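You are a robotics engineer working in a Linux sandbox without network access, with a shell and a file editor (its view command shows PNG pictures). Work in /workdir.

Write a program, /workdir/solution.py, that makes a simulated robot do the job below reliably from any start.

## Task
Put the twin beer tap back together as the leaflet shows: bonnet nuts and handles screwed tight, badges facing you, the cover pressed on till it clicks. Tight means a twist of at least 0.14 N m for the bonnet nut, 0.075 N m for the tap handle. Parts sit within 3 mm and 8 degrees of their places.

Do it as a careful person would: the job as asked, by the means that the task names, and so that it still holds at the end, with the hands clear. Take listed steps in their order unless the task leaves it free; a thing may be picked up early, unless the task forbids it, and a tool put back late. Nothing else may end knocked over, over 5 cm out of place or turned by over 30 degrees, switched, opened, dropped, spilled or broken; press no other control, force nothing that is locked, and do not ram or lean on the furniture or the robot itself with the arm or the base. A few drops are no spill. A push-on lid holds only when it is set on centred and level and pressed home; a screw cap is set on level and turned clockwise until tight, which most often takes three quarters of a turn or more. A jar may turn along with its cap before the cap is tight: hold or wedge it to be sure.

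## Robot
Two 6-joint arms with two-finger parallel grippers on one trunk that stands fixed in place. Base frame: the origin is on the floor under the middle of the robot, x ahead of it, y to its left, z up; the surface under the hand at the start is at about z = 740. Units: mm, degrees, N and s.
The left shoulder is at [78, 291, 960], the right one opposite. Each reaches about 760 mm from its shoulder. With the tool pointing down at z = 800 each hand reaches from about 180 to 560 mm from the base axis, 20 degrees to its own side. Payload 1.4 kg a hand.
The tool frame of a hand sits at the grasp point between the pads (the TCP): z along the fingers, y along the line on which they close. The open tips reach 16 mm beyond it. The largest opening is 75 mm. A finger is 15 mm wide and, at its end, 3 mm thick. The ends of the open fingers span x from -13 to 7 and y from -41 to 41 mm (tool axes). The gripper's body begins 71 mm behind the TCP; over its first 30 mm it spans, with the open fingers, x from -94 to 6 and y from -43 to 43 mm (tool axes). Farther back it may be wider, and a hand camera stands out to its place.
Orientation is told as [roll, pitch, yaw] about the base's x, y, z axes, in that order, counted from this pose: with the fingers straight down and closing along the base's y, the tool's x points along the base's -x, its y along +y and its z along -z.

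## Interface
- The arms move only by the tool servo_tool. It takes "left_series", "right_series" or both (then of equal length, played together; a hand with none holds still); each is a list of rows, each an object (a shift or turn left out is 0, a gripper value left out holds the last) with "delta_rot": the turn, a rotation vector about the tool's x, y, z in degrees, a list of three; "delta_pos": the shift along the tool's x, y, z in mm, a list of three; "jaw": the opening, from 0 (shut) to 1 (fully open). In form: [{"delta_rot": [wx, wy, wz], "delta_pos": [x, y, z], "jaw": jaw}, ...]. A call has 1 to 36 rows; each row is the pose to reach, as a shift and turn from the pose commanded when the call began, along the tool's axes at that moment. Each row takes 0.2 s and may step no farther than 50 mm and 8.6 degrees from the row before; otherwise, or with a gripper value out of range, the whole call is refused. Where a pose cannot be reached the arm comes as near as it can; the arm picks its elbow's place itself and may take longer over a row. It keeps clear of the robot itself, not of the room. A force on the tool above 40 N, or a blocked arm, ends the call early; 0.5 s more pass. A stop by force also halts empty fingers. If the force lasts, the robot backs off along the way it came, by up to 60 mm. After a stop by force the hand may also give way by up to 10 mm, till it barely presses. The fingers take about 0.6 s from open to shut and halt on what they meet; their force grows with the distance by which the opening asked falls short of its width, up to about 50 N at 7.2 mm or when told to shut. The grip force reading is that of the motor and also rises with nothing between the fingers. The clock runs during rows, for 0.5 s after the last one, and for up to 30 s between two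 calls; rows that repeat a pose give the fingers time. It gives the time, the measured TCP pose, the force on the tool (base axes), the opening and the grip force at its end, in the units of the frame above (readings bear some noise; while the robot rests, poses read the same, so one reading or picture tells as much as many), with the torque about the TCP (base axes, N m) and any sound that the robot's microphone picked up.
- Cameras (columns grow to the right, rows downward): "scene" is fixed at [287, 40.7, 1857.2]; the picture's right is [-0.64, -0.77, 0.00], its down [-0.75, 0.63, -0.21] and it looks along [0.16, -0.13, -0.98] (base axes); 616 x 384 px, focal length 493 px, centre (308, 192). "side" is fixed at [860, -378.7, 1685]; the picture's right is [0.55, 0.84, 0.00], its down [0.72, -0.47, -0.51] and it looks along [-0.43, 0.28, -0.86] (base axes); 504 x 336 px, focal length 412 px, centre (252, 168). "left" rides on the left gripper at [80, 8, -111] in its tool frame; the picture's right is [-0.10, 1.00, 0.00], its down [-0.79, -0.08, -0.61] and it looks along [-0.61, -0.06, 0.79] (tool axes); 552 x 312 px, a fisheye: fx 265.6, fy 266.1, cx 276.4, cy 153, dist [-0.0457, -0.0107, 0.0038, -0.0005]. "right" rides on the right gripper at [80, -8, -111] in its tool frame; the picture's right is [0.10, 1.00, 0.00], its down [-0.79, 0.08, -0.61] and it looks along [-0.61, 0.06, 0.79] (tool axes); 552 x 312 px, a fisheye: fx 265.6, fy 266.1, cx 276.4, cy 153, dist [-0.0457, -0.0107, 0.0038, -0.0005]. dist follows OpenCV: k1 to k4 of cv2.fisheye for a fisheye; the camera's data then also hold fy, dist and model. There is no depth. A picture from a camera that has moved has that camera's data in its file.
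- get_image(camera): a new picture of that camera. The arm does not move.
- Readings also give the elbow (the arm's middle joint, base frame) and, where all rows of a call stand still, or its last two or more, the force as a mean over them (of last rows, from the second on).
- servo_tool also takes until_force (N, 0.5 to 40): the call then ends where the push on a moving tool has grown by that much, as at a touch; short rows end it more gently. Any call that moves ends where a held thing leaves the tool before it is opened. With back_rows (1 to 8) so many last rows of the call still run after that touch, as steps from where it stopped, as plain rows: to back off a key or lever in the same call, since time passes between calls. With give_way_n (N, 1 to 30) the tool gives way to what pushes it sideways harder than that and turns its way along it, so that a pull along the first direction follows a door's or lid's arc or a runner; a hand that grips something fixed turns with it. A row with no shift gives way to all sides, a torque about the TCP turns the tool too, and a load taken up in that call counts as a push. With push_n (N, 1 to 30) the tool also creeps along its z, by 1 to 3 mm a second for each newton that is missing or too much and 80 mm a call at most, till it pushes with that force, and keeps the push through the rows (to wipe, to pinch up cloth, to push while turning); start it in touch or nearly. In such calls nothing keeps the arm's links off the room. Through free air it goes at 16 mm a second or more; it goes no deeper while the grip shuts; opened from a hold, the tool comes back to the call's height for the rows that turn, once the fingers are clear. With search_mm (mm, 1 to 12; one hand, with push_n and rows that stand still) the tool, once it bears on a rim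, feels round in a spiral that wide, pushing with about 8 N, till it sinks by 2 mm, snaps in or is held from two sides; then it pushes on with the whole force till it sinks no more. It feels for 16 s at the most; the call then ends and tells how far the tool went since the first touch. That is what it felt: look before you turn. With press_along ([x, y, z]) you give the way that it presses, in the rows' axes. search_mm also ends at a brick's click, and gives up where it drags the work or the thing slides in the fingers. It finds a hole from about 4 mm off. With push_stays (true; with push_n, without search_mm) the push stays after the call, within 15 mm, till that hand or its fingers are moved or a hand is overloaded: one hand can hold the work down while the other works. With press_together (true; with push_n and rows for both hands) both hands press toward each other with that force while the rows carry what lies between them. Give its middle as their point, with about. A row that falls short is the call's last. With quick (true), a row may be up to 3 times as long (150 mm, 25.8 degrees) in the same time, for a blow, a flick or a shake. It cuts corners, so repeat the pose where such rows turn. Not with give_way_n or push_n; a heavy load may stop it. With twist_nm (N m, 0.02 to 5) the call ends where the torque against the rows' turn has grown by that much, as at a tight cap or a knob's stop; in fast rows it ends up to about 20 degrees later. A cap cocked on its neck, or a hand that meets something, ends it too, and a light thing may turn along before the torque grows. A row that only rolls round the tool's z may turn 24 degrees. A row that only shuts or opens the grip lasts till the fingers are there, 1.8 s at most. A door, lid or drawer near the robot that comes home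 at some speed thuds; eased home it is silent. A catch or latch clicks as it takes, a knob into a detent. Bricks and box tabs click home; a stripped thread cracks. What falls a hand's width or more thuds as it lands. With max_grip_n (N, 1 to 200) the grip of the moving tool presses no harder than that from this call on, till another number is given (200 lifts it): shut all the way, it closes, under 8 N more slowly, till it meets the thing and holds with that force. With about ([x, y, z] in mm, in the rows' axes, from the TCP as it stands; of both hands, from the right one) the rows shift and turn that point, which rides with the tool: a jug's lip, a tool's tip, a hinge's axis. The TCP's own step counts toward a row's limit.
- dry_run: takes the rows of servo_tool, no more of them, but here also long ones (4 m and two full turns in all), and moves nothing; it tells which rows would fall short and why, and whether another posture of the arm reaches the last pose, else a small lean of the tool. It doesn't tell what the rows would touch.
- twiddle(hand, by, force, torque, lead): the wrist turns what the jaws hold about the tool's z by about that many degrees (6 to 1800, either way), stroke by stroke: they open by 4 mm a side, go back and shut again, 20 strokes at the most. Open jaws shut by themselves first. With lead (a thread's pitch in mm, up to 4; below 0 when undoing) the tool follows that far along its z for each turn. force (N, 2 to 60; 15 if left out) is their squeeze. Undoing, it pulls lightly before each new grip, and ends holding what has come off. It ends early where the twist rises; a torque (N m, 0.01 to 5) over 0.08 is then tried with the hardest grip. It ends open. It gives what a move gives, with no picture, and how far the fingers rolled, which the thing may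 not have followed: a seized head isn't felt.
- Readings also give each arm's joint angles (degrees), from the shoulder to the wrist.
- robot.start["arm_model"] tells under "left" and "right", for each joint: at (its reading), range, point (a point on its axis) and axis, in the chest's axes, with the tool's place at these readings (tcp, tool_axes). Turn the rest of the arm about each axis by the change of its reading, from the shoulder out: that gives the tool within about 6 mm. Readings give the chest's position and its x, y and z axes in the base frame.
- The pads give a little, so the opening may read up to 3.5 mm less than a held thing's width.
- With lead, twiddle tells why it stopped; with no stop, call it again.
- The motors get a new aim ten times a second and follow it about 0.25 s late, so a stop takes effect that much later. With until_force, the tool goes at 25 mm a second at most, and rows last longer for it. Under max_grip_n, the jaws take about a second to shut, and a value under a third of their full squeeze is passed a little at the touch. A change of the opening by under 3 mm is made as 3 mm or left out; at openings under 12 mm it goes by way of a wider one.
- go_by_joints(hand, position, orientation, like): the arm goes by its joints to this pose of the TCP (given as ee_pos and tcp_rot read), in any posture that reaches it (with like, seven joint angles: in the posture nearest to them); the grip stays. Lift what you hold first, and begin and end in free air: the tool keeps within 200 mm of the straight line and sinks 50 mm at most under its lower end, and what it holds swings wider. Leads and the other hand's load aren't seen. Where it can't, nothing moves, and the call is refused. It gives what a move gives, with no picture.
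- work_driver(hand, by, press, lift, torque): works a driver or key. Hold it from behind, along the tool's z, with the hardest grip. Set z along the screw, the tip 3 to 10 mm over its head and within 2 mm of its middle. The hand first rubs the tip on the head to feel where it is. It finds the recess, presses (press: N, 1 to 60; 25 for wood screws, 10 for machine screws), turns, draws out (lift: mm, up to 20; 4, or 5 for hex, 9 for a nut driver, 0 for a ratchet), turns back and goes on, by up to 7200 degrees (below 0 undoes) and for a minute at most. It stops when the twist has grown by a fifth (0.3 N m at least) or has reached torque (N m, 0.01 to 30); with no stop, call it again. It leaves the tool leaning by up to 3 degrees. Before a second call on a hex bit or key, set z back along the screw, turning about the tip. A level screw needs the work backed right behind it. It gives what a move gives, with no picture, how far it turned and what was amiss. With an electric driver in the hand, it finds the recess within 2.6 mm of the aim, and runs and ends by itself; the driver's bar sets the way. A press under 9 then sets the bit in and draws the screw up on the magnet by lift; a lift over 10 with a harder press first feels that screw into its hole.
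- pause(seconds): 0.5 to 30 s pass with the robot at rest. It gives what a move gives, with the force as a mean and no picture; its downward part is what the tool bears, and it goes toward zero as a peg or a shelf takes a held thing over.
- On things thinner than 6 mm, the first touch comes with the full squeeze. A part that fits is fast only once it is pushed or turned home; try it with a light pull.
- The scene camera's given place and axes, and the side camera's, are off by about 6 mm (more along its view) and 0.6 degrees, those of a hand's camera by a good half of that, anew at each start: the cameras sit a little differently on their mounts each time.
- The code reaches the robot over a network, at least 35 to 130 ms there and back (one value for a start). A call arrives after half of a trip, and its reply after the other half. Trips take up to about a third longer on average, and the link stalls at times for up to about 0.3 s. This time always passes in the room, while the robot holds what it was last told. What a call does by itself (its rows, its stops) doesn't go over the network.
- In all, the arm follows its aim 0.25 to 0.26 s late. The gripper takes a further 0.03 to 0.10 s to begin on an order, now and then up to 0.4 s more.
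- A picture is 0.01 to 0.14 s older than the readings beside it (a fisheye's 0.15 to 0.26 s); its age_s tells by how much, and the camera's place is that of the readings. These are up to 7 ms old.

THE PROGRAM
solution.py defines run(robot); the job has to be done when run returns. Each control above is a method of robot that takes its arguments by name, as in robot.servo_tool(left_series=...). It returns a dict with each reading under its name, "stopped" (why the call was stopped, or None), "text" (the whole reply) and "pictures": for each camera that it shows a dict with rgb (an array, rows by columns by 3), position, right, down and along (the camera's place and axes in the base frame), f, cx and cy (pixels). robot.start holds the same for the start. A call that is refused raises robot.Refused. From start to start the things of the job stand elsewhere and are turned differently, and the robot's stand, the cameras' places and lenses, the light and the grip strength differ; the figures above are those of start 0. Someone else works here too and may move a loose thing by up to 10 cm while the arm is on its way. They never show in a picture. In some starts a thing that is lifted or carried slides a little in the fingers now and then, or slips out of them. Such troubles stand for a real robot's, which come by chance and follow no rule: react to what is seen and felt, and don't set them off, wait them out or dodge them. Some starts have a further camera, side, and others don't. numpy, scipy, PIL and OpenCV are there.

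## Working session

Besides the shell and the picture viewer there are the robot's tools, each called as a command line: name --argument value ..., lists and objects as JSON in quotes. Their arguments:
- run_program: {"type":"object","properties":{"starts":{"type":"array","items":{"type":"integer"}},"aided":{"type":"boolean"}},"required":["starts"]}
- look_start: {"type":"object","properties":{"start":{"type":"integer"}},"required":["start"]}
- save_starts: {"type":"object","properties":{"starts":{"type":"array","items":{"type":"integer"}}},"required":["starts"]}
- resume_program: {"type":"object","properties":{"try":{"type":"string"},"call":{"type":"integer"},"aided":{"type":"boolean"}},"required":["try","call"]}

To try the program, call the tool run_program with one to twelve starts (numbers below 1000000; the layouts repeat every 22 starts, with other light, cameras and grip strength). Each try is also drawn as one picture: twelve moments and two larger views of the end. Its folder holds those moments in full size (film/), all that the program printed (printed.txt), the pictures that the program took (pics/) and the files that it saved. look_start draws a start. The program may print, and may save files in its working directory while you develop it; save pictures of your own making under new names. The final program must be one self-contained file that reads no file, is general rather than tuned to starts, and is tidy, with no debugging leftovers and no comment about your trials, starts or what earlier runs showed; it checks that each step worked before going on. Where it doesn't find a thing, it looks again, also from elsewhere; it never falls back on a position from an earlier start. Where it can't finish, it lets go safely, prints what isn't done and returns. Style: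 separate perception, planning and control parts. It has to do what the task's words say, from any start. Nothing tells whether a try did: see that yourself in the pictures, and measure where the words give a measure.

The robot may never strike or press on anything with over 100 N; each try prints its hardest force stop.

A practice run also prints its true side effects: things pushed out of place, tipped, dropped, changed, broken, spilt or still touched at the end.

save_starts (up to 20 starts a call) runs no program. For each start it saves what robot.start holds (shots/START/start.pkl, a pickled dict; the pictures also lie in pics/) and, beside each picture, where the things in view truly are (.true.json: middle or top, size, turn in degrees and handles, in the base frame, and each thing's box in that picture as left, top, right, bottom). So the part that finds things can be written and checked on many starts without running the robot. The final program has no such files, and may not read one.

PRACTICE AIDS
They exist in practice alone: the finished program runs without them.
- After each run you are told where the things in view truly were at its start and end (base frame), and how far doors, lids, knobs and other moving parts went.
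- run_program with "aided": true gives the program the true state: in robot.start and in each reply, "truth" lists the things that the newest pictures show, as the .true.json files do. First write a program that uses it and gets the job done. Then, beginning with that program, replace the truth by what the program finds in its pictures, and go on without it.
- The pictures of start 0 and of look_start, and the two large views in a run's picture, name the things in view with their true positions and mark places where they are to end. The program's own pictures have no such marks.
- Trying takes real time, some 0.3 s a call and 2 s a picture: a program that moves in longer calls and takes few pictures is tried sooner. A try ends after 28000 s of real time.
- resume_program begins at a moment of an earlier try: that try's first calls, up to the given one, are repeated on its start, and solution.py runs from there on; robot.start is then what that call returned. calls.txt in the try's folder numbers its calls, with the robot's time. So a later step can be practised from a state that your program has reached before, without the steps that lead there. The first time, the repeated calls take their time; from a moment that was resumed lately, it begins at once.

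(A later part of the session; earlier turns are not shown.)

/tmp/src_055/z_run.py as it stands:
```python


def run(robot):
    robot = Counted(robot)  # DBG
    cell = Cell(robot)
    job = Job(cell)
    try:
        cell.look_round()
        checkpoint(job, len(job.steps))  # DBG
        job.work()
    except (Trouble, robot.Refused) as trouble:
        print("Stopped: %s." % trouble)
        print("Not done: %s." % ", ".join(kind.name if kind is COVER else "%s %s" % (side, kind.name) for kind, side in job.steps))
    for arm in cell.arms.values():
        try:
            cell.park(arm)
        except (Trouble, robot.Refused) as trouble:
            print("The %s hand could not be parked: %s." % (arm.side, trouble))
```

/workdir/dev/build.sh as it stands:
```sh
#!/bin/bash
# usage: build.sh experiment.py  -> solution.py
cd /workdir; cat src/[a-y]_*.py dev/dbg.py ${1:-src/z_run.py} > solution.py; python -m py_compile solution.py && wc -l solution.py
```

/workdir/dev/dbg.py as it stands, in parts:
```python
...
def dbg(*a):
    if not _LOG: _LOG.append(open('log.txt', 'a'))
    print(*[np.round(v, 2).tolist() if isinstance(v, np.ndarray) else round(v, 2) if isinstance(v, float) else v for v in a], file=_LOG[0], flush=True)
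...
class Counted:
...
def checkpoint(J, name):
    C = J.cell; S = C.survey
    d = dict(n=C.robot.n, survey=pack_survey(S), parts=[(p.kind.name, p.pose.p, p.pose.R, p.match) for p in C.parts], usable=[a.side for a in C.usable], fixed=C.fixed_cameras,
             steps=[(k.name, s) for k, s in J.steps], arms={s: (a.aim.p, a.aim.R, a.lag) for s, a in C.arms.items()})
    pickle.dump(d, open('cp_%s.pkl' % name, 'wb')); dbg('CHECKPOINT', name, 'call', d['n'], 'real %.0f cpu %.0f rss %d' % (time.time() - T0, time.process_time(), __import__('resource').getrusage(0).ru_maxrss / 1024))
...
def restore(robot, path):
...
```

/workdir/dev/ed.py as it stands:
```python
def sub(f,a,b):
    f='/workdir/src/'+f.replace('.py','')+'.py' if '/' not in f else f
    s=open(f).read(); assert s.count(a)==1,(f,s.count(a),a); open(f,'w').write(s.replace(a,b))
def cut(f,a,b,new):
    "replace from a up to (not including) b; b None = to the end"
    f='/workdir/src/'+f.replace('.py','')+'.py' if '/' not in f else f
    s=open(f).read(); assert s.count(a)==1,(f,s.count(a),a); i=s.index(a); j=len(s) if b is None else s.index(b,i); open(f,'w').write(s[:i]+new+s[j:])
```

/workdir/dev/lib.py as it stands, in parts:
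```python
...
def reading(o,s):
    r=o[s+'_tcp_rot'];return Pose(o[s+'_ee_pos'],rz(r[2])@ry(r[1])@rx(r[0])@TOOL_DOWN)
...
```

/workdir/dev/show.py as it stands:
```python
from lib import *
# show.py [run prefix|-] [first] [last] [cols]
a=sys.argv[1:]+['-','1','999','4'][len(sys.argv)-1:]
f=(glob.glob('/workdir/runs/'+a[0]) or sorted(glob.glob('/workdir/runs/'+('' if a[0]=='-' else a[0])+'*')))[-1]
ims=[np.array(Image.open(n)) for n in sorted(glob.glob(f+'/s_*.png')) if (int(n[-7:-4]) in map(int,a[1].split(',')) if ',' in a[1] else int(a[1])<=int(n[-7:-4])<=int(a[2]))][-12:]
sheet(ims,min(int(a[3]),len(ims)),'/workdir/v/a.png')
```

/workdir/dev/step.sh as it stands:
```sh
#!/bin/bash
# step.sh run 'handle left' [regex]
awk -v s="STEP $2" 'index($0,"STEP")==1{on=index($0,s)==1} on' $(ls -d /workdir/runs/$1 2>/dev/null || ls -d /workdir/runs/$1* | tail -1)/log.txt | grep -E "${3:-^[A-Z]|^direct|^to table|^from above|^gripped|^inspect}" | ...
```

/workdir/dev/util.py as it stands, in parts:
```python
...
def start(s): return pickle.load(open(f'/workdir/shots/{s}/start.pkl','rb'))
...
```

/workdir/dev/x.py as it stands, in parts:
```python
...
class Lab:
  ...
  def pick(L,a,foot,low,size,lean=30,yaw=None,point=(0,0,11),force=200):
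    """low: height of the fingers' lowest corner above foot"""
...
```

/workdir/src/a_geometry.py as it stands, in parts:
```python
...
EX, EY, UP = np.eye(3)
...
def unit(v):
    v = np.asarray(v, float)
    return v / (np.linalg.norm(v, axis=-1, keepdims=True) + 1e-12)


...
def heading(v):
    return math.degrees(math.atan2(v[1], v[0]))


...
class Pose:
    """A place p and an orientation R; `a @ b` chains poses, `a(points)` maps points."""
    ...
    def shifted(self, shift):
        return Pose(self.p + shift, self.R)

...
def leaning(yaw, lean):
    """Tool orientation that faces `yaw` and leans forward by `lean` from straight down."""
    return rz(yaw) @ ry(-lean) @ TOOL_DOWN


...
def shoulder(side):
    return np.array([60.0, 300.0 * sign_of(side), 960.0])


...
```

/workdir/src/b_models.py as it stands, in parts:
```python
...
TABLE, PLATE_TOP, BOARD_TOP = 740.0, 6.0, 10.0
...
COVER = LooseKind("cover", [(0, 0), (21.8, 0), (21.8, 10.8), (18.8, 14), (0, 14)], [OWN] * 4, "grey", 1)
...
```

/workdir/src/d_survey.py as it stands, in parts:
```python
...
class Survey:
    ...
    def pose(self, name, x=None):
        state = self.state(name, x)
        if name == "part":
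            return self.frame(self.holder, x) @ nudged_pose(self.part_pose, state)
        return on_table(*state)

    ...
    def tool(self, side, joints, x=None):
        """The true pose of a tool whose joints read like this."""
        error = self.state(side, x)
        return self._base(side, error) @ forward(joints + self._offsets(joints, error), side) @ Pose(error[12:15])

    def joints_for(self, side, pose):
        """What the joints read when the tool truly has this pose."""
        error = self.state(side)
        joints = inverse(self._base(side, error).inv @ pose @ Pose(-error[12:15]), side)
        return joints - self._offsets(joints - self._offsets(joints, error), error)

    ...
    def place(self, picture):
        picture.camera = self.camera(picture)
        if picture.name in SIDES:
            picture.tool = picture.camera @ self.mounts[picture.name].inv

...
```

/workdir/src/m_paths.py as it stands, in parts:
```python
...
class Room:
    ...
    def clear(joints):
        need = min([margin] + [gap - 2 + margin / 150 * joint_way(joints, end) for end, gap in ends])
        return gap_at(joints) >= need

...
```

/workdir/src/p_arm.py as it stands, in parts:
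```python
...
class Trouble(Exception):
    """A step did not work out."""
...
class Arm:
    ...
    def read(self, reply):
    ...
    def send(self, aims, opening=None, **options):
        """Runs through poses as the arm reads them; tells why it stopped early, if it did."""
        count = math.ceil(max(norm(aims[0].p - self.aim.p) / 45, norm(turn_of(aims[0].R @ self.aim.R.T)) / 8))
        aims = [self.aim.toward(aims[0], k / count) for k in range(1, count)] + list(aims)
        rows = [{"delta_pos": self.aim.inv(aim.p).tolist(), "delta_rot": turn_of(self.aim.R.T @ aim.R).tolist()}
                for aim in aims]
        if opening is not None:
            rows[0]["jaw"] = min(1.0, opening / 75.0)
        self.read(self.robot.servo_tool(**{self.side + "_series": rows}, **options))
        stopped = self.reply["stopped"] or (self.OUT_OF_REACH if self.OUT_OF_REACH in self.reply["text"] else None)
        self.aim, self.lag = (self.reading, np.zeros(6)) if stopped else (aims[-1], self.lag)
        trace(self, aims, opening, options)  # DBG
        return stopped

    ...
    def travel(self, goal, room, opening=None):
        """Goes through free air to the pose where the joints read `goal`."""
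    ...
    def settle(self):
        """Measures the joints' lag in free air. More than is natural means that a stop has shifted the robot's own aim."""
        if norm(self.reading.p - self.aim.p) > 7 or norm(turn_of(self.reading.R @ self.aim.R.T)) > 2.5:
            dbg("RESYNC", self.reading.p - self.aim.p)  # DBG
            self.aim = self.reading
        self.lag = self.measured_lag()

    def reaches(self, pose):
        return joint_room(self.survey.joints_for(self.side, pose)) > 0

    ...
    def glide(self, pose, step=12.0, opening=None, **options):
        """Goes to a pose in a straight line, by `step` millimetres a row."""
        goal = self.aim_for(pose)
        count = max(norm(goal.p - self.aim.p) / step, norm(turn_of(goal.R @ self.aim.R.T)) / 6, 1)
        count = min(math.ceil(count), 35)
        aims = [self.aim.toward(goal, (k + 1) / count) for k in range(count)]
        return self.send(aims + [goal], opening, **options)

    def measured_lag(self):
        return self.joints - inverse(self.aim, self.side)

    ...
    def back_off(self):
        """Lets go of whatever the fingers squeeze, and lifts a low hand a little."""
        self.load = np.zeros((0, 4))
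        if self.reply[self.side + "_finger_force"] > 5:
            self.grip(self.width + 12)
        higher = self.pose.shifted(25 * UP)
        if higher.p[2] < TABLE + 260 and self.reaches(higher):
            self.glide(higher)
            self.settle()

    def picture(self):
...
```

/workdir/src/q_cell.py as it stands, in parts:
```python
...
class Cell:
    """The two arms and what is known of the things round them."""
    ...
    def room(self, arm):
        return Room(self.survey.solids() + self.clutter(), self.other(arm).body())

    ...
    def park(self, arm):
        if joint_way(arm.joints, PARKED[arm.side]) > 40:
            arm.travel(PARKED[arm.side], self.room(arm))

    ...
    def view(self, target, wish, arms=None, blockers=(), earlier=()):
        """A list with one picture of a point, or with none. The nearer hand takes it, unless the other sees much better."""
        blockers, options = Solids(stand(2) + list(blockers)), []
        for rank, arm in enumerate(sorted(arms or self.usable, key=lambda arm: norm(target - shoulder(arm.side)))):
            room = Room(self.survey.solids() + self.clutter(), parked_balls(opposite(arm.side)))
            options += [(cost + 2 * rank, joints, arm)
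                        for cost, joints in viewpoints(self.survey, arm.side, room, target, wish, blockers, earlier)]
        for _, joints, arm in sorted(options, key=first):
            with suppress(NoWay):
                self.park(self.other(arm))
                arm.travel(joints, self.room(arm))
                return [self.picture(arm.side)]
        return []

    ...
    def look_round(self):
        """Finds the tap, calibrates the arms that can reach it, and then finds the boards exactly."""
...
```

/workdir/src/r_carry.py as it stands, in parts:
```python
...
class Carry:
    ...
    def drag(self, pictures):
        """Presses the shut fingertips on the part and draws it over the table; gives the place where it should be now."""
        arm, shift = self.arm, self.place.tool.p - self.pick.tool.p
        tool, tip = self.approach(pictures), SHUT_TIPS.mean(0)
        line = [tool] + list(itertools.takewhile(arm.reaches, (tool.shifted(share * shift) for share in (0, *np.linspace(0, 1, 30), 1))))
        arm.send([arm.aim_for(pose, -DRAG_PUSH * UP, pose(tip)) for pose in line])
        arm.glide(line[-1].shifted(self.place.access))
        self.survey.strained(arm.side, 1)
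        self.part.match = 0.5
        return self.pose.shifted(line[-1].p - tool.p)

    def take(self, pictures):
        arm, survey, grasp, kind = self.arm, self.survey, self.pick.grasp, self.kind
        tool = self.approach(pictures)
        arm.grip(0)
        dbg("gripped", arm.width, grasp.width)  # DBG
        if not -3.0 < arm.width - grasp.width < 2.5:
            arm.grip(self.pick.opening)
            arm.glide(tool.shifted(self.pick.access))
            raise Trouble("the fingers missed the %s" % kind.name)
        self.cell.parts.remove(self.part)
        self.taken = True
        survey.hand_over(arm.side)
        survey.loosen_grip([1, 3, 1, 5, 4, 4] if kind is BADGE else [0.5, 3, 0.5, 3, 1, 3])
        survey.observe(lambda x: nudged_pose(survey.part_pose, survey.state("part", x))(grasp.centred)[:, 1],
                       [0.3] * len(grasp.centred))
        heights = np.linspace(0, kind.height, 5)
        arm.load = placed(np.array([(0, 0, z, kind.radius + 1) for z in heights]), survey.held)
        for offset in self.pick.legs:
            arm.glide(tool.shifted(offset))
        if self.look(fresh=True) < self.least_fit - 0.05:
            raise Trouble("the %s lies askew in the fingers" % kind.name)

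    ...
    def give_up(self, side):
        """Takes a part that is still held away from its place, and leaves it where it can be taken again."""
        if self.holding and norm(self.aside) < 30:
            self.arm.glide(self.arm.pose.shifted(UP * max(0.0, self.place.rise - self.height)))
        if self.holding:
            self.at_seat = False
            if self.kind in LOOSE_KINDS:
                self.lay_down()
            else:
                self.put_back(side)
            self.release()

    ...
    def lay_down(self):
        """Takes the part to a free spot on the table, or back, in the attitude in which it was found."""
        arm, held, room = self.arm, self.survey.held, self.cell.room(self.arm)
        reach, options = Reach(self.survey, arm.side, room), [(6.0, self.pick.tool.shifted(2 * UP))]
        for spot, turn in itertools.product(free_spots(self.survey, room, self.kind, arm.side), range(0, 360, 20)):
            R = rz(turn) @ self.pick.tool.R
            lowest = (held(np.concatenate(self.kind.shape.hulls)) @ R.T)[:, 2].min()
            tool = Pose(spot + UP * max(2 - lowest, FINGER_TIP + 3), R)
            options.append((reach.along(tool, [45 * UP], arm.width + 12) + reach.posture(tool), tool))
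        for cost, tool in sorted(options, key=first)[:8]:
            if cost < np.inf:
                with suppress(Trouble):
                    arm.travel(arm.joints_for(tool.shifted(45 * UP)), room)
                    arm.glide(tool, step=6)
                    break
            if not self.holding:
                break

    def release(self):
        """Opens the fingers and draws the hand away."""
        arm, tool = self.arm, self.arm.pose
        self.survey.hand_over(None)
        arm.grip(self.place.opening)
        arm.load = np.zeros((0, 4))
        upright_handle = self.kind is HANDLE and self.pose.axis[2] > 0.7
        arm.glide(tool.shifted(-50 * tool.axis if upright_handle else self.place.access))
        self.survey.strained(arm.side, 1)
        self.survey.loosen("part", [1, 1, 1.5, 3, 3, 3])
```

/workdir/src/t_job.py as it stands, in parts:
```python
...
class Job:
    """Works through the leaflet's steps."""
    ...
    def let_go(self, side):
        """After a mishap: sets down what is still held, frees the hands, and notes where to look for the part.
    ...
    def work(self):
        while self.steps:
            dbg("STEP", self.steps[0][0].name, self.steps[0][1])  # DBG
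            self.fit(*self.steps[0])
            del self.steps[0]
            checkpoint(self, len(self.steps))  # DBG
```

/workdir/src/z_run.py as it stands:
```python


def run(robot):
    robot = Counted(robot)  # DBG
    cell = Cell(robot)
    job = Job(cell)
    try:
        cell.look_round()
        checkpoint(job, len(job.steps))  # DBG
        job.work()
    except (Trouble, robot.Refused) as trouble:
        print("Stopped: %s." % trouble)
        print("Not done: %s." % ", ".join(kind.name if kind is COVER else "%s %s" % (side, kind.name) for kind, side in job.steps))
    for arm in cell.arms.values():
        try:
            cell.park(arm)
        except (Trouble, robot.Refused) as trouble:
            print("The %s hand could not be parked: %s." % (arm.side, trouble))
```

```bash
cd /workdir && dev/step.sh 066_start29 'friction ring left' '^(T |TROUBLE|Route|gripped|  send)' 170 | grep -A9 "^T 46" | cut -c1-150;  dev/step.sh 066_start34 'seat ring left' '^(T |TROUBLE|Route|gripped|  send|TRY|SLID)' 170 | grep -B18 "^T 17" | cut -c1-140; rm -f v/a.png; dev/py show.py 066_start29 46,47,58,59 0 4
```

```text
T 46 - fit 0.85 off [385.2,15.7,-0.1] tilt 0 F [-7,-5,0] true 0.0 t0 e-t [-2,1,0]
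  send r 3 to [662.9,11.2,774.1] err [-1.2,0.6,-3.8] [-0.4,0.3,0.3] F [8.1,3.8,-1.8] T [-0.01,0.05,0.07] w 34.4 0.1  
T 47 - fit 0.81 off [385.6,16.4,-0.1] tilt 0 F [8,4,-2] true 0.0 t0 e-t [-2,2,0]
  send r 3 to [666.5,13.7,768.1] err [1.3,1.9,3.1] [0.1,-0.6,0.2] F [-8.0,-5.2,2.5] T [0.05,-0.05,0.05] w 34.4 0.1  
  send r 2 to [661.5,10.5,756.4] err [-1.3,0.2,-3.4] [-0.5,0.1,0.2] F [10.7,5.9,-2.9] T [-0.08,0.1,0.01] w 34.4 0.1  
  send r 2 to [665.4,13.3,767.3] err [1.3,2.0,5.0] [-0.1,-0.7,0.2] F [-9.1,-6.3,2.4] T [0.03,-0.05,-0.01] w 34.4 0.1  
  send r 4 to [663.8,11.5,756.9] err [0.4,0.7,1.4] [-0.2,-0.4,0.2] F [-6.4,-3.1,0.5] T [-0.03,-0.04,0.01] w 34.4 0.1  
  send r 2 to [664.4,12.3,757.8] err [0.9,1.4,2.2] [-0.1,-0.5,0.2] F [2.3,1.6,1.4] T [-0.02,-0.05,0.02] w 0.0 37.2 {'max_grip_n': 200} 
gripped 0.0 20.6
  send r 2 to [664.9,12.3,758.1] err [1.3,1.4,2.5] [-0.0,-0.5,0.2] F [-9.4,-5.2,1.0] T [0.02,-0.08,0.02] w 35.0 0.0 {'max_grip_n': 200} 
T 12 H fit 0.67 off [185.4,150.4,-51.3] tilt 1 F [-4,2,0] true -51.2 t0 e-t [-7,-3,0]
  send l 18 to [494.7,-87.4,871.5] err [-0.1,-0.7,-0.4] [-0.0,0.1,-0.4] F [1.8,-2.4,-1.2] T [-0.01,-0.01,-0.03] w 16.3 57.2  
T 13 H fit 0.73 off [0.7,1.2,19.5] tilt 0 F [2,-2,-1] true 18.8 t1 e-t [-7,-3,1]
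TRY edge seat ring 0 0
  send l 3 to [491.7,-86.1,859.7] err [-1.1,0.9,-2.0] [0.3,0.3,-0.1] F [2.6,-2.9,0.2] T [0.09,0.03,0.03] w 16.3 56.6  
  send l 2 to [492.7,-87.0,861.2] err [-0.7,0.9,-1.3] [0.4,0.3,0.0] F [2.3,-1.8,-2.0] T [0.05,0.05,-0.03] w 16.3 57.5  
T 14 H fit 0.73 off [1.7,1.3,9.7] tilt 8 F [2,-2,-2] true 7.8 t7 e-t [-8,-3,0]
  send l 2 to [492.8,-86.7,861.2] err [-0.6,1.6,-1.3] [0.4,0.2,0.2] F [1.0,-0.4,-1.2] T [0.04,0.03,0.02] w 16.3 56.6  
T 15 H fit 0.74 off [1.7,0.4,10.3] tilt 8 F [1,0,-1] true 8.8 t7 e-t [-8,-3,0]
  send l 34 to [493.1,-88.1,852.1] err [3.8,-3.0,7.5] [-1.4,-1.6,0.1] F [-4.5,4.2,2.4] T [-0.04,-0.1,0.03] w 16.3 57.1  
SLID
T 16 H fit 0.73 off [-2.0,1.1,7.9] tilt 2 F [-4,4,2] true 0.8 t0 e-t [-9,-2,7]
  send l 7 to [494.0,-89.4,855.2] err [-1.3,1.1,-3.9] [0.4,0.7,0.1] F [3.8,-3.4,-2.0] T [0.03,0.06,-0.02] w 16.3 57.1  
TRY edge seat ring 0 0
  send l 3 to [492.2,-87.6,851.4] err [-2.8,2.6,-4.3] [0.8,1.1,-0.1] F [0.5,0.4,2.6] T [0.18,0.24,-0.03] w 16.3 57.2  
  send l 2 to [492.2,-87.8,851.1] err [-3.9,3.3,-6.1] [1.0,1.6,-0.2] F [-4.0,3.4,3.2] T [0.1,0.15,-0.02] w 16.3 57.4  
  send l 2 to [492.2,-87.8,851.3] err [-5.0,4.0,-7.5] [1.3,2.0,-0.3] F [-3.7,3.1,2.7] T [0.11,0.18,-0.05] w 16.3 57.1  
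SLID
T 17 H fit 0.60 off [-0.8,0.3,1.1] tilt 4 F [-4,3,3] true -0.2 t9 e-t [-9,-3,0]
```

View /workdir/v/a.png

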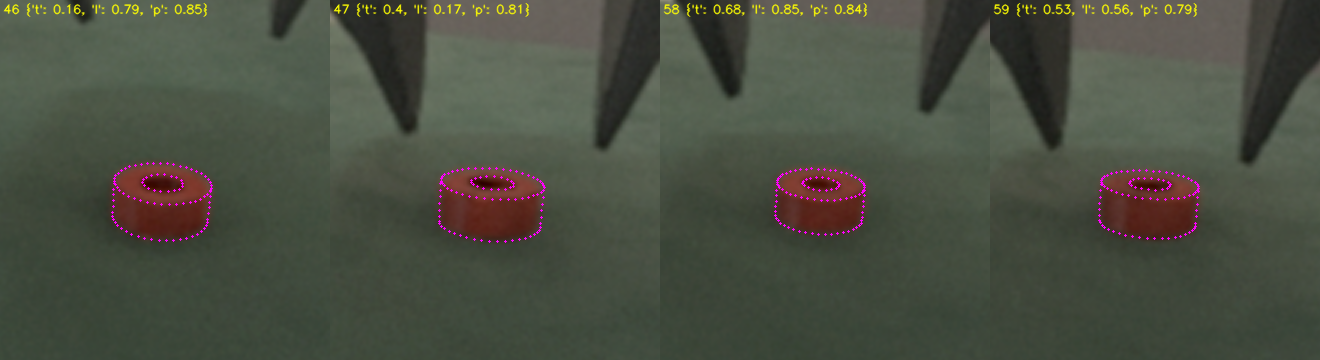

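```bash
cd /workdir && grep CHECKPOINT runs/066_start29/log.txt | sed -n 5,7p; cat > dev/x20.py <<'EOF'


def run(robot):
    J = restore(robot, '066_start29/cp_8.pkl'); C = J.cell; arm = C.arms['right']
    C.park(C.arms['left'])
    p = np.array([664, 12, 800.]); T = Pose(p, leaning(heading(p - shoulder('right')), 45))
    for back in (8, 30):
        T0 = T.shifted(-back * unit((p - shoulder('right')) * [1, 1, 0]))
        arm.travel(arm.joints_for(T0), C.room(arm))
        print('joints', arm.joints.round())
        for rest in (1, 3, 6):
            out = []
            for dz in (-12, -2, 2, -2, 14):
                goal = arm.aim.shifted(dz * UP)
                arm.send([goal] * (1 + rest)); e = (arm.reading.p - goal.p)[2]
                arm.read(robot.pause(seconds=0.5)); e2 = (arm.reading.p - goal.p)[2]
                arm.read(robot.pause(seconds=1.5)); e3 = (arm.reading.p - goal.p)[2]
                out.append('%d: %.1f %.1f %.1f' % (dz, e, e2, e3))
            print(rest, ' | '.join(out))
EOF
dev/build.sh dev/x20.py
```

```text
CHECKPOINT 9 call 178 real 256 cpu 46 rss 449
CHECKPOINT 8 call 212 real 299 cpu 53 rss 449
CHECKPOINT 7 call 287 real 406 cpu 75 rss 449
2947 solution.py
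```

resume_program --try "066_start29" --call 212

```text
start 29: the program ran to its end; ended at 478 s after 94 calls; force stops 0; side effects: none; picture: runs/067_start29/film.png
truly, at the start (base frame, mm): seat ring middle [303.0, 132.0, 746.0], turned 115.0 degrees; ball lever middle [523.0, 123.0, 788.0], turned -96.0 degrees; friction ring middle [716.0, 6.0, 744.0], turned 164.0 degrees; beer badge middle [514.0, 49.0, 783.0], turned -96.0 degrees; seat ring middle [325.0, -523.0, 746.0], turned -125.0 degrees; ball lever middle [537.0, -425.0, 788.0], turned -90.0 degrees; friction ring middle [618.0, -358.0, 744.0], turned 148.0 degrees; water badge middle [537.0, -350.0, 783.0], turned -90.0 degrees; bonnet nut middle [509.0, 185.0, 767.0], turned -128.0 degrees; tap handle middle [629.0, 82.0, 751.0], turned 76.0 degrees; bonnet nut middle [681.0, -534.0, 757.0], turned -133.0 degrees; tap handle middle [371.0, -435.0, 751.0], turned 30.0 degrees; manifold cover middle [454.0, -194.0, 747.0], turned 18.0 degrees; parts board middle [497.0, -425.0, 759.0], turned -90.0 degrees; parts board middle [483.0, 128.0, 759.0], turned -96.0 degrees
truly, at the end (base frame, mm): seat ring middle [507.0, -90.0, 839.0], turned 71.0 degrees; ball lever middle [507.0, -90.0, 855.0], turned -89.0 degrees; friction ring middle [716.0, 6.0, 744.0], turned 164.0 degrees; beer badge middle [515.0, 49.0, 783.0], turned -96.0 degrees; seat ring middle [507.0, -230.0, 839.0], turned -59.0 degrees; ball lever middle [507.0, -231.0, 855.0], turned -90.0 degrees; friction ring middle [618.0, -358.0, 744.0], turned 148.0 degrees; water badge middle [537.0, -350.0, 783.0], turned -90.0 degrees; bonnet nut middle [509.0, 185.0, 767.0], turned -128.0 degrees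; tap handle middle [629.0, 82.0, 751.0], turned 76.0 degrees; bonnet nut middle [681.0, -534.0, 757.0], turned -133.0 degrees; tap handle middle [371.0, -435.0, 751.0], turned 30.0 degrees; manifold cover middle [582.0, -160.0, 843.0], turned 58.0 degrees; parts board middle [483.0, 128.0, 759.0], turned -96.0 degrees; leaflet middle [799.0, -257.0, 873.0], turned -102.0 degrees
joints [28. 71. 41. 19. 88.  4.]
1 -12: 4.5 4.3 4.2 | -2: 5.0 5.0 4.9 | 2: 3.3 3.9 3.9 | -2: 4.9 4.9 4.9 | 14: -3.4 -3.2 -2.8
3 -12: 4.3 4.3 4.2 | -2: 5.1 5.1 5.1 | 2: 3.6 3.6 3.5 | -2: 5.0 5.0 4.9 | 14: -1.8 -1.6 -1.4
6 -12: 5.7 5.6 5.6 | -2: 5.7 5.7 5.6 | 2: 4.1 4.1 4.0 | -2: 4.6 4.6 4.6 | 14: -2.3 -2.0 -1.8
joints [28. 64. 56.  7. 88.  4.]
1 -12: 6.0 6.0 6.0 | -2: 7.6 7.6 7.6 | 2: 6.3 6.3 6.3 | -2: 7.5 7.5 7.5 | 14: -1.8 -1.6 -1.6
3 -12: 6.6 6.6 6.6 | -2: 8.6 8.6 8.6 | 2: 6.7 6.7 6.7 | -2: 8.3 8.3 8.3 | 14: 0.3 0.3 0.3
6 -12: 6.4 6.4 6.4 | -2: 7.7 7.7 7.7 | 2: 6.1 6.1 6.1 | -2: 7.6 7.6 7.6 | 14: -0.8 -0.8 -0.8
```

```bash
cd /workdir && for r in 066_start32 065_start33 065_start40; do grep -E '^(T |TROUBLE|Route|gripped|  send|TRY|SLID)' runs/$r/log.txt | grep -B6 "cannot reach" | cut -c1-135; echo; done; cat src/s_fasten.py
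```

```text
  send l 18 to [501.3, -26.0, 895.8] err [-1.3, -0.6, -3.5] [0.8, 0.8, -0.1] F [-1.5, 1.3, 0.1] T [0.03, -0.02, -0.02] w 16.1 50.8  
T 135 handle H fit 0.62 off [-0.9, 0.4, 2.8] tilt 0 F [-2, 1, 0] true 4.0 t0 e-t [3, -1, -1]
TRY lower handle 4.2 1 [0.0, 0.0, 0.0]
  send l 24 to [502.0, -25.9, 895.4] err [-0.5, -0.5, -2.9] [0.5, 0.5, 0.0] F [-1.0, 2.0, -0.5] T [-0.01, -0.03, 0.0] w 16.1 50.6  
T 136 handle H fit 0.61 off [-0.3, 0.6, 2.8] tilt 0 F [-1, 2, 0] true 4.0 t1 e-t [3, -1, -1]
  send l 2 to [501.5, -26.2, 895.5] err [-1.1, -1.1, -2.6] [0.5, 0.5, -0.1] F [0.5, 0.5, -0.9] T [0.08, 0.07, -0.02] w 31.0 0.1 {'max_g
TROUBLE handle right the left hand cannot reach that far
--
  send l 4 to [637.8, 256.0, 813.0] err [-2.1, -0.5, 1.1] [0.1, 0.3, -0.5] F [-8.7, -0.7, 1.2] T [0.01, 0.02, -0.06] w 64.0 0.1  
T 145 badge - fit 0.77 off [61.1, 135.6, -76.8] tilt 2 F [-9, -1, 1] true -76.5 t0 e-t [5, -1, 0]
  send l 3 to [644.2, 249.8, 802.5] err [-0.6, -0.4, 1.9] [0.2, 0.2, -0.0] F [-1.1, 0.5, 1.0] T [0.01, 0.03, -0.03] w 64.0 0.0  
  send l 3 to [645.3, 247.1, 797.7] err [-0.4, -0.9, 1.4] [0.1, 0.3, -0.1] F [5.0, 0.4, 0.0] T [-0.02, 0.03, 0.02] w 64.0 0.1  
  send l 2 to [646.0, 247.0, 797.2] err [0.3, -1.0, 0.8] [-0.0, 0.1, -0.1] F [-2.1, 0.4, 0.3] T [-0.05, -0.02, 0.02] w 48.2 51.4 {'max_
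gripped 48.2 50
TROUBLE badge left the left hand cannot reach that far

  send l 17 to [549.2, 95.5, 847.8] err [0.1, 0.8, -0.1] [0.1, -0.3, 0.6] F [-7.8, 2.9, -1.3] T [0.03, -0.01, 0.05] w 21.4 0.1  
  send l 11 to [478.4, 62.7, 896.8] err [-0.5, -0.7, -1.8] [0.0, 0.5, -0.2] F [5.2, -3.6, 0.8] T [0.0, 0.03, -0.01] w 21.4 0.0  
Route bonn fit 1.99 ('left', 44, 40) [47.0, 124.0, 18.0] 4
  send l 23 to [568.4, 69.6, 812.2] err [-1.2, 1.5, -0.4] [0.3, -0.0, 0.6] F [3.6, 0.3, -0.2] T [0.02, 0.06, 0.0] w 48.4 0.0  
  send l 2 to [570.7, 66.9, 812.4] err [0.5, 0.0, 0.9] [0.4, -0.6, 0.3] F [-7.8, 0.7, 0.7] T [0.03, -0.03, 0.07] w 48.4 0.1  
T 65 bonnet - fit 0.58 off [119.8, 49.5, -90.9] tilt 7 F [-8, 1, 1] true -93.0 t12 e-t [-10, -2, -3]
TROUBLE bonnet nut left the left hand cannot reach that far

  send r 2 to [584.4, -262.2, 774.9] err [2.6, 0.9, 2.9] [0.3, -0.6, -0.0] F [-4.2, 0.3, 0.5] T [0.02, -0.06, -0.01] w 0.0 39.6  
  send r 2 to [580.6, -261.9, 773.1] err [0.5, 1.2, 2.4] [0.4, 0.1, -0.1] F [5.1, -1.2, 3.1] T [-0.06, -0.04, -0.02] w 0.0 39.6  
  send r 3 to [579.6, -262.2, 771.5] err [-0.4, 1.0, 5.7] [0.6, 0.5, -0.2] F [1.3, -1.6, 6.2] T [-0.02, -0.01, 0.02] w 0.0 39.2  
  send r 2 to [578.5, -261.2, 771.1] err [-2.0, 2.0, 7.2] [1.1, 0.9, -0.2] F [5.0, -2.2, 8.4] T [-0.02, -0.07, 0.04] w 0.0 39.5  
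  send r 2 to [581.0, -261.2, 773.8] err [-0.9, 2.5, 11.1] [1.5, 0.2, -0.3] F [-7.8, -2.8, 9.9] T [0.04, -0.07, 0.04] w 0.0 39.8  
  send r 9 to [583.0, -263.3, 767.2] err [2.6, 13.0, 16.0] [4.3, -0.3, -0.9] F [-3.4, 0.1, 14.4] T [0.06, -0.09, -0.03] w 0.0 39.8  
TROUBLE friction ring right the right hand cannot reach that far



# ----------------------------------------------------------------------------
# Control: pressing and screwing
# ----------------------------------------------------------------------------

class Fastening:
    """A hand that comes from above to a part which already sits on the tap."""

    def __init__(self, cell, kind, side):
        self.cell, self.survey, self.kind, self.side = cell, cell.survey, kind, side
        self.arm = self.R = self.pinch = self.grip_height = self.sweep = None

    @property
    def seat(self):
        return self.survey.pose("tap") @ seat_of(self.kind, self.side)

    def tool(self, height, turn=0.0):
        """The tool's pose at a part that is this high over its seat."""
        return Pose(self.seat((0, 0, self.grip_height + height)), rz(turn) @ self.R) @ Pose(-self.pinch)

    def look(self):
        picture = self.cell.picture(self.arm.side)
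        fits = self.survey.improve(picture, self.survey.known + ["part"], self.cell.clutter())
        snap(picture, self.survey, fits, self.kind)  # DBG
        rep(self)  # DBG

    def come(self, grip_height, pinch, opening, sweeps):
        """Chooses the hand, its pose and the width of its strokes, and brings it to just above the part."""
        cell, survey = self.cell, self.survey
        self.grip_height, self.pinch = grip_height, pinch
        room, place = cell.room_to_plan(), self.seat((0, 0, grip_height))
        options = [(cost + 0.4 * rank, tool, arm, sweep) for rank, sweep in enumerate(sweeps) for arm in cell.usable
                   for cost, tool in [Reach(survey, arm.side, room).from_above(place, pinch, opening, sweep)]]
        cost, tool, self.arm, self.sweep = min(options, key=first)
        dbg("from above", cost, self.arm.side, self.sweep, tool and angle(tool.axis, -UP))  # DBG
        if cost == np.inf:
            raise Hopeless("no hand can come to the %s from above" % self.kind.name)
        self.R = tool.R
        cell.park(cell.other(self.arm))
        cell.setbacks.append((self.arm.side, tool))
        room = Room(survey.solids() + cell.clutter() + self.kind.shape.at(survey.pose("part")), cell.other(self.arm).body())
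        self.arm.travel(self.arm.joints_for(self.tool(45, self.sweep / 2)), room, opening)
        for height in (40, 15):
            self.arm.move(self.tool(height, self.sweep / 2))
            self.look()

    def press(self):
        """Presses on the part with shut fingertips till it clicks."""
        self.come(self.kind.height, np.array([1.0, 0.0, FINGER_TIP]), 0, [0])
        arm = self.arm
        for spot in (np.zeros(3), *(9 * circle(3))):
            arm.move(self.tool(7).shifted(spot), within=1.2)
            arm.glide(self.tool(0).shifted(spot), step=2)
            top, clicked = self.seat((0, 0, self.grip_height)) + spot, False
            for force in (4, 8, 12, 16, 20, 24, 28, 32):
                aim = arm.aim_for(self.tool(0).shifted(spot), -force * UP, top)
                stopped = arm.send([arm.aim.toward(aim, share) for share in (0.4, 0.8, 1.0)])
                clicked = arm.heard("snap") or arm.heard("click")
                if clicked or stopped:
                    break
            arm.glide(self.tool(0).shifted(spot), step=6)
            arm.glide(self.tool(20).shifted(spot))
            self.survey.strained(arm.side, 1)
            if clicked:
                return
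        raise Trouble("the %s did not click" % self.kind.name)

    def arc(self, start, end, height, sink=0.0):
        shares = np.linspace(0, 1, math.ceil(abs(end - start) / 7) + 1)
        return [self.arm.aim_for(self.tool(height - sink * share, start + share * (end - start))) for share in shares]

    @property
    def turn(self):
        """How far the tool stands turned from the middle of its stroke."""
        return turn_of(self.arm.pose.R @ self.R.T)[2]

    def screw(self):
        """Turns the part clockwise, stroke by stroke, till it resists with well over the twist that is asked."""
        grip_height, width, force = (21, 33.0, 30) if self.kind is NUT else (70, 22.5, 24)
        opening = width + 12
        self.come(grip_height, DEEP_PINCH, opening, (120, 90, 60, 36))
        arm, half = self.arm, self.sweep / 2
        turned, running, tight = 0.0, [], False
        arm.move(self.tool(THREAD_LENGTH, half), within=1.5)
        while not tight and turned < 2200:
            height = max(0.0, THREAD_LENGTH - THREAD_PITCH * turned / 360)
            arm.grip(0, force)
            if abs(arm.width - width) > 3:
                break
            stopped = arm.send(self.arc(half, -half, height, 1.5), twist_nm=0.2)
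            turned += half - self.turn
            usual = np.median(running) if len(running) > 2 else 0.08
            running.append(arm.torque[2])
            dbg("STROKE", turned, arm.torque[2], arm.width, bool(stopped))  # DBG
            if stopped or arm.torque[2] > usual + 0.12:
                trials = 1 if turned > 0.85 * 360 * THREAD_LENGTH / THREAD_PITCH else 2
                tight = all(self.resists(height, opening, force, usual + 0.15) for _ in range(trials))
            self.go_back(half, height, opening)
            if len(running) % 3 == 0:
                self.survey.loosen("part", [0.3, 0.3, 1.5, 1, 1, 1])
                self.look()
        arm.glide(self.tool(45, half))
        if not tight:
            raise Trouble("the %s did not come tight" % self.kind.name)
        return turned

    def go_back(self, end, height, opening):
        start = self.turn
        self.arm.grip(opening)
        self.arm.send(self.arc(start, end, height))

    def resists(self, height, opening, force, torque):
        """Takes a new grip and turns in short steps; tells whether the part held against this torque."""
        arm, half = self.arm, self.sweep / 2
        self.go_back(half, height, opening)
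        arm.grip(0, force)
        felt = []
        for start in np.arange(half, max(-half, half - 54), -9.0):
            arm.send(self.arc(start, start - 9, height))
            felt.append(arm.torque[2])
            if len(felt) > 2 and min(felt[-2:]) > torque:
                break
        dbg("RESISTS", np.array(felt), torque)  # DBG
        if max(felt) > torque and self.kind is HANDLE:
            arm.send(self.arc(self.turn, self.turn + LEVER_PLAY, height))
        return max(felt) > torque
```

```bash
cd /workdir && cat > /tmp/e3.py <<'EOF'
from ed import *
sub('p_arm','''        self.read(self.robot.servo_tool(**{self.side + "_series": rows}, **options))
''','''        try:
            self.read(self.robot.servo_tool(**{self.side + "_series": rows}, **options))
        except self.robot.Refused as refusal:
            raise Trouble("a move of the %s hand was refused (%s)" % (self.side, refusal)) from refusal
''')
sub('p_arm','''    def measured_lag(self):''','''    def withdraw(self, start, offset):
        """Glides to this offset from a pose, or as far that way as the arm reaches."""
        poses = (start.shifted(share * offset) for share in np.linspace(1, 0, 11))
        self.glide(next(filter(self.reaches, poses), self.pose))

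    def measured_lag(self):''')
sub('p_arm','''        higher = self.pose.shifted(25 * UP)
        if higher.p[2] < TABLE + 260 and self.reaches(higher):
            self.glide(higher)
            self.settle()
''','''        if self.pose.p[2] < TABLE + 235:
            self.withdraw(self.pose, 25 * UP)
            self.settle()
''')
sub('p_arm','''        self.glide(next(filter(self.reaches, poses), self.pose))
''','''        for pose in itertools.islice(filter(self.reaches, poses), 1):
            self.glide(pose)
''')
sub('r_carry','arm.glide(line[-1].shifted(self.place.access))','arm.withdraw(line[-1], self.place.access)')
sub('r_carry','arm.glide(tool.shifted(self.pick.access))','arm.withdraw(tool, self.pick.access)')
sub('r_carry','arm.glide(tool.shifted(offset))','arm.withdraw(tool, offset)')
sub('r_carry','self.arm.glide(self.arm.pose.shifted(UP * max(0.0, self.place.rise - self.height)))','self.arm.withdraw(self.arm.pose, UP * max(0.0, self.place.rise - self.height))')
sub('r_carry','arm.glide(tool.shifted(-50 * tool.axis if upright_handle else self.place.access))','arm.withdraw(tool, -50 * tool.axis if upright_handle else self.place.access)')
sub('s_fasten','arm.glide(self.tool(45, half))','arm.withdraw(self.tool(0, half), 45 * UP)')
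sub('s_fasten','''            raise Trouble("the %s did not come tight" % self.kind.name)
        return turned
''','''            raise Trouble("the %s did not come tight" % self.kind.name)
''')
EOF
dev/py /tmp/e3.py; dev/step.sh 065_start28 'badge' '^(T |TROUBLE|Route|refind|STEP)' 140 | cut -c1-110; grep -h -A1 "^refind" runs/066*/log.txt | grep " badge " | cut -c1-110
```

```text
STEP badge left
Route badg fit 1.91 ('left',41,41) [-135.0,227.0,44.0] 0
T 140 - fit 0.73 off [-133.3,157.4,-76.5] tilt 1 F [2,1,1] true -76.5 t0 e-t [-4,0,0]
T 141 - fit 0.75 off [-133.1,157.3,-76.5] tilt 1 F [-3,1,2] true -76.5 t0 e-t [-4,0,1]
T 142 H fit 0.74 off [-132.7,156.6,-34.9] tilt 2 F [1,0,-2] true -35.5 t1 e-t [-3,1,0]
T 143 H fit 0.72 off [1.0,3.0,31.8] tilt 1 F [3,-1,1] true 31.5 t2 e-t [-2,-1,0]
T 144 H fit 0.70 off [-2.5,0.8,17.7] tilt 1 F [7,-3,1] true 16.5 t1 e-t [-2,0,1]
T 145 H fit 0.69 off [-1.1,-1.0,17.2] tilt 0 F [2,-1,2] true 17.5 t2 e-t [-3,0,-1]
T 146 H fit 0.66 off [-0.4,-1.2,16.1] tilt 0 F [2,-1,-1] true 16.5 t2 e-t [-2,-1,0]
T 147 H fit 0.69 off [2.6,-1.0,14.8] tilt 1 F [3,-2,1] true 13.5 t2 e-t [-2,-1,1]
T 148 H fit 0.69 off [1.2,-0.1,8.1] tilt 1 F [-1,0,-1] true 8.5 t3 e-t [-2,0,-1]
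T 149 H fit 0.67 off [1.5,-0.8,1.0] tilt 1 F [-4,1,-1] true 1.5 t3 e-t [-3,-1,-1]
T 150 - fit 0.74 off [2.0,-0.9,-0.3] tilt 2 F [8,-2,0] true 0.5 t3 e-t [-3,-1,-1]
refind [0.69,0.64]
T 151 - fit 0.69 off [0.1,-0.0,1.8] tilt 5 F [4,-3,1] true 0.5 t3 e-t [-7,0,1]
TROUBLE badge left the badge sits askew
Route badg fit 3.65 ('left',52,48) [-3.0,70.0,122.0] 5
T 152 - fit 0.77 off [0.6,-1.1,1.6] tilt 5 F [1,0,2] true 0.5 t3 e-t [-6,-1,0]
T 153 - fit 0.76 off [0.8,-1.2,1.1] tilt 4 F [0,0,1] true 0.5 t3 e-t [-6,-1,0]
T 154 H fit 0.71 off [-0.3,0.3,39.7] tilt 3 F [0,1,-3] true 38.5 t4 e-t [-4,0,0]
T 155 H fit 0.75 off [-0.0,-2.6,34.3] tilt 1 F [4,-1,1] true 33.5 t1 e-t [-5,-1,0]
T 156 H fit 0.75 off [-1.3,0.0,18.0] tilt 1 F [0,-1,1] true 17.5 t0 e-t [-4,0,0]
T 157 H fit 0.72 off [-0.5,0.4,15.5] tilt 0 F [7,-3,0] true 15.5 t1 e-t [-5,-1,0]
T 158 H fit 0.74 off [0.9,0.0,18.6] tilt 0 F [1,0,-1] true 18.5 t1 e-t [-4,0,0]
T 159 H fit 0.75 off [0.7,-0.3,11.9] tilt 0 F [9,-3,-1] true 11.5 t1 e-t [-4,0,1]
T 160 H fit 0.74 off [0.4,-0.2,8.0] tilt 0 F [4,-2,0] true 8.5 t1 e-t [-4,0,0]
T 161 H fit 0.72 off [0.6,-0.5,0.4] tilt 1 F [1,0,0] true 0.5 t1 e-t [-4,-1,-1]
T 162 - fit 0.78 off [0.5,-0.6,0.9] tilt 1 F [7,-3,0] true 0.5 t0 e-t [-5,0,0]
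refind [0.69,0.65]
T 163 - fit 0.69 off [0.1,-0.0,1.8] tilt 2 F [-5,6,-2] true 0.5 t0 e-t [-6,0,1]
STEP badge right
Route badg fit 1.91 ('right',41,41) [-45.0,-190.0,44.0] 0
T 164 - fit 0.71 off [-43.9,-119.6,-76.5] tilt 1 F [-2,0,0] true -76.5 t0 e-t [-5,0,0]
T 165 - fit 0.69 off [-43.9,-119.1,-76.6] tilt 1 F [-2,-1,2] true -76.5 t0 e-t [-4,0,0]
T 166 H fit 0.72 off [-46.0,-119.5,-36.5] tilt 2 F [0,0,-2] true -36.5 t0 e-t [-3,0,-1]
T 167 H fit 0.73 off [0.2,0.8,32.5] tilt 0 F [-5,-1,1] true 32.5 t2 e-t [-3,0,1]
T 168 H fit 0.71 off [-0.5,-0.8,18.3] tilt 1 F [1,-1,1] true 18.5 t1 e-t [-3,0,0]
T 169 H fit 0.71 off [6.3,1.8,15.8] tilt 2 F [8,0,5] true 15.5 t4 e-t [-3,0,0]
T 170 H fit 0.70 off [0.3,-0.3,18.6] tilt 0 F [-6,-1,-1] true 18.5 t2 e-t [-3,0,0]
T 171 H fit 0.71 off [0.7,-0.2,6.2] tilt 0 F [-2,0,-1] true 6.5 t2 e-t [-3,0,-1]
T 172 H fit 0.68 off [1.3,-0.2,0.1] tilt 0 F [-7,-1,0] true 0.5 t2 e-t [-3,0,-1]
T 173 - fit 0.71 off [1.2,0.5,-0.1] tilt 2 F [7,1,0] true 0.5 t4 e-t [-3,0,-1]
refind [0.74,0.72]
T 174 - fit 0.74 off [0.1,0.1,-0.0] tilt 5 F [-7,2,-1] true 0.5 t4 e-t [-6,0,-1]
TROUBLE badge right the badge sits askew
Route badg fit 5.86 ('right',52,48) [-3.0,-70.0,120.0] 5
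T 175 - fit 0.69 off [2.3,1.2,0.1] tilt 4 F [5,0,0] true 0.5 t4 e-t [-3,0,-1]
T 176 - fit 0.67 off [2.0,1.1,0.4] tilt 4 F [-2,1,2] true 0.5 t4 e-t [-4,0,-1]
T 177 H fit 0.70 off [-0.4,-0.3,39.1] tilt 1 F [1,0,-2] true 38.5 t3 e-t [-3,1,0]
T 178 H fit 0.73 off [-1.1,-2.1,28.0] tilt 1 F [7,-1,-1] true 27.5 t2 e-t [-3,0,0]
T 179 H fit 0.71 off [0.0,0.7,20.3] tilt 0 F [4,0,2] true 20.5 t3 e-t [-2,0,-1]
T 180 H fit 0.71 off [5.1,3.5,16.0] tilt 2 F [-2,0,1] true 15.5 t4 e-t [-2,0,0]
T 181 H fit 0.72 off [0.3,1.6,18.7] tilt 0 F [-2,0,1] true 18.5 t3 e-t [-3,0,0]
T 182 H fit 0.72 off [0.5,0.9,18.5] tilt 0 F [0,0,1] true 18.5 t3 e-t [-3,0,-1]
T 183 H fit 0.72 off [0.4,0.8,18.5] tilt 0 F [1,0,-1] true 18.5 t3 e-t [-3,0,-1]
T 184 H fit 0.73 off [5.6,0.3,16.0] tilt 2 F [-6,-1,1] true 15.5 t5 e-t [-3,0,0]
T 185 H fit 0.72 off [-1.4,-1.4,17.4] tilt 0 F [2,0,1] true 17.5 t3 e-t [-3,0,-1]
T 186 H fit 0.73 off [-1.3,-1.3,17.2] tilt 0 F [-1,0,-1] true 17.5 t3 e-t [-3,0,-1]
T 187 H fit 0.72 off [-1.2,-1.4,17.3] tilt 0 F [-2,0,-1] true 17.5 t3 e-t [-2,0,-1]
T 188 H fit 0.73 off [1.1,-0.1,13.0] tilt 1 F [-5,0,0] true 13.5 t4 e-t [-3,0,0]
T 189 H fit 0.72 off [1.4,0.5,8.4] tilt 1 F [-3,0,-1] true 8.5 t4 e-t [-2,0,-1]
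T 190 H fit 0.73 off [1.6,0.8,3.5] tilt 1 F [-4,0,0] true 3.5 t4 e-t [-2,0,0]
T 191 H fit 0.73 off [1.9,0.7,2.0] tilt 1 F [-6,-1,1] true 1.5 t4 e-t [-2,0,0]
T 192 - fit 0.73 off [0.8,1.1,0.5] tilt 3 F [6,1,-1] true 0.5 t0 e-t [-3,0,-1]
refind [0.74,0.71]
T 193 - fit 0.74 off [0.2,0.0,0.4] tilt 2 F [-8,2,-2] true 0.5 t0 e-t [-6,0,-1]
T 144 badge - fit 0.68 off [0.3, 0.1, 0.3] tilt 3 F [-6, 2, -2] true 0.5 t0 e-t [0, -1, -1]
T 154 badge - fit 0.70 off [0.4, 0.1, 0.9] tilt 2 F [-1, 0, -2] true 0.5 t0 e-t [0, -2, 0]
T 151 badge - fit 0.75 off [0.3, -0.2, 0.1] tilt 2 F [-8, 3, -2] true 0.5 t0 e-t [-11, 2, -1]
T 161 badge - fit 0.72 off [0.3, 0.1, 0.0] tilt 2 F [-1, -1, 0] true 0.5 t0 e-t [-10, 3, -1]
T 139 badge - fit 0.74 off [0.2, -0.1, 0.1] tilt 2 F [-2, 0, 1] true 0.5 t0 e-t [-8, -5, -1]
T 149 badge - fit 0.64 off [0.3, -0.2, 1.2] tilt 1 F [6, 2, 2] true 0.5 t3 e-t [-10, -4, 0]
T 159 badge - fit 0.69 off [0.1, 0.0, -0.3] tilt 1 F [-9, -1, -3] true 0.5 t0 e-t [-1, -3, -1]
T 174 badge - fit 0.74 off [0.3, 0.0, 0.6] tilt 1 F [1, 0, 2] true 0.5 t0 e-t [-3, -3, 0]
T 149 badge - fit 0.74 off [0.0, -0.1, 0.9] tilt 2 F [-3, 2, -3] true 0.5 t0 e-t [2, 0, 0]
T 159 badge - fit 0.78 off [0.3, 0.2, -0.3] tilt 2 F [1, 0, 2] true 0.5 t0 e-t [4, 2, -1]
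T 160 badge - fit 0.70 off [0.0, -0.0, 0.5] tilt 3 F [4, -2, 3] true 0.5 t0 e-t [2, -1, -1]
T 169 badge - fit 0.79 off [0.2, 0.2, 0.2] tilt 2 F [-8, -1, -3] true 0.5 t0 e-t [4, 0, -1]
T 152 badge - fit 0.77 off [0.0, 0.1, 0.1] tilt 1 F [6, 1, 2] true 0.5 t0 e-t [-9, -2, -1]
T 162 badge - fit 0.73 off [0.4, 0.1, 0.3] tilt 2 F [6, 0, 3] true 0.5 t0 e-t [-11, -3, -1]
```

```bash
cd /workdir && cat > src/z_run.py <<'EOF'


def run(robot):
    robot = Counted(robot)  # DBG
    job = Job(Cell(robot))
    try:
        job.cell.look_round()
        checkpoint(job, len(job.steps))  # DBG
        job.work()
    except Exception as trouble:  # Whatever went wrong, the hands must let go and get clear.
        dbg("TROUBLE FATAL", __import__("traceback").format_exc())  # DBG
        print("Stopped: %s." % trouble)
        print("Not done: %s." % ", ".join(kind.name if kind is COVER else "%s %s" % (side, kind.name) for kind, side in job.steps))
        with suppress(Exception):
            job.let_go(job.steps[0][1])
    for arm in job.cell.arms.values():
        try:
            job.cell.park(arm)
        except Trouble as trouble:
            print("The %s hand could not be parked: %s." % (arm.side, trouble))
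EOF
cat > /tmp/e4.py <<'EOF'
from ed import *
sub('q_cell','with suppress(NoWay):','with suppress(Trouble):')
EOF
dev/py /tmp/e4.py; grep -n NoWay src/*.py
cat > dev/lint.py <<'EOF'
"""poor man's pyflakes: undefined globals, unused globals/attributes/methods/locals, long lines"""
import ast,sys,builtins,symtable,re,collections
src=open(sys.argv[1]).read(); tree=ast.parse(src); top=symtable.symtable(src,'s','exec')
defined={s.get_name() for s in top.get_symbols() if s.is_assigned() or s.is_imported() or s.is_namespace()}
def walk(t):
    for s in t.get_symbols():
        n=s.get_name()
        if s.is_global() and s.is_referenced() and n not in defined and not hasattr(builtins,n): print('UNDEFINED',n,'in',t.get_name())
    for c in t.get_children(): walk(c)
walk(top)
loads=collections.Counter(n.id for n in ast.walk(tree) if isinstance(n,ast.Name) and isinstance(n.ctx,ast.Load))
aloads=collections.Counter(n.attr for n in ast.walk(tree) if isinstance(n,ast.Attribute) and isinstance(n.ctx,ast.Load))
astores={n.attr for n in ast.walk(tree) if isinstance(n,ast.Attribute) and isinstance(n.ctx,ast.Store)}
print('unused globals',[n for n in sorted(defined) if not loads[n]])
print('unused attributes',[n for n in sorted(astores) if not aloads[n]])
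members=set(astores)
for c in ast.walk(tree):
    if isinstance(c,ast.ClassDef):
        for m in c.body:
            names=[m.name] if isinstance(m,ast.FunctionDef) else [n.id for t in m.targets for n in ast.walk(t) if isinstance(n,ast.Name)] if isinstance(m,ast.Assign) else []
            members|=set(names)
            for n in names:
                if not n.startswith('__') and not aloads[n] and not loads[n]: print('unused member',c.name,n)
import numpy as np,cv2,math,itertools
known=set().union(*[dir(o) for o in (np,np.ndarray,np.linalg,np.random,np.random.Generator,cv2,math,itertools,dict,list,str,set,np.add)])
print('unknown attributes',[n for n in sorted(aloads) if n not in members and n not in known])
for f in ast.walk(tree):
    if isinstance(f,ast.FunctionDef):
        L={n.id for n in ast.walk(f) if isinstance(n,ast.Name) and isinstance(n.ctx,ast.Load)}
        S={n.id for n in ast.walk(f) if isinstance(n,ast.Name) and isinstance(n.ctx,ast.Store)}|{a.arg for a in f.args.args}
        u=[n for n in S-L if n not in('self','_')]
        if u: print('unused local',f.name,u)
print('long lines',[(i+1,len(l)) for i,l in enumerate(src.splitlines()) if len(l)>int(sys.argv[2] if len(sys.argv)>2 else 130)])
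EOF
cat > dev/final.sh <<'EOF'
#!/bin/bash
# tidy build -> $1 (default /tmp/final.py)
cd /workdir; cat src/[a-z]_*.py | grep -v '# DBG$' | sed '1,/[^ ]/{/^$/d}' > ${1:-/tmp/final.py}; python -m py_compile ${1:-/tmp/final.py} && wc -l ${1:-/tmp/final.py} && python dev/lint.py ${1:-/tmp/final.py}
EOF
chmod +x dev/final.sh; dev/final.sh; dev/build.sh
```

```text
src/p_arm.py:11:class NoWay(Trouble):
src/p_arm.py:87:            raise NoWay("there is no free way for the %s hand" % self.side)
2846 /tmp/final.py
unused globals ['wrap']
unused attributes ['count', 'force']
unknown attributes ['Refused', 'as_rotvec', 'equations', 'from_matrix', 'get_image', 'pause', 'servo_tool', 'start']
unused local edges ['eye']
unused local find_leaflet ['support']
unused local calibrate ['fit']
unused local look ['fits']
unused local follow ['side']
long lines [(424, 138), (1521, 136), (1554, 132), (1561, 135), (1606, 135), (1617, 137), (1715, 139), (1787, 135), (1840, 131), (1928, 136), (2345, 137), (2428, 132), (2484, 141), (2839, 131)]
2955 solution.py
```

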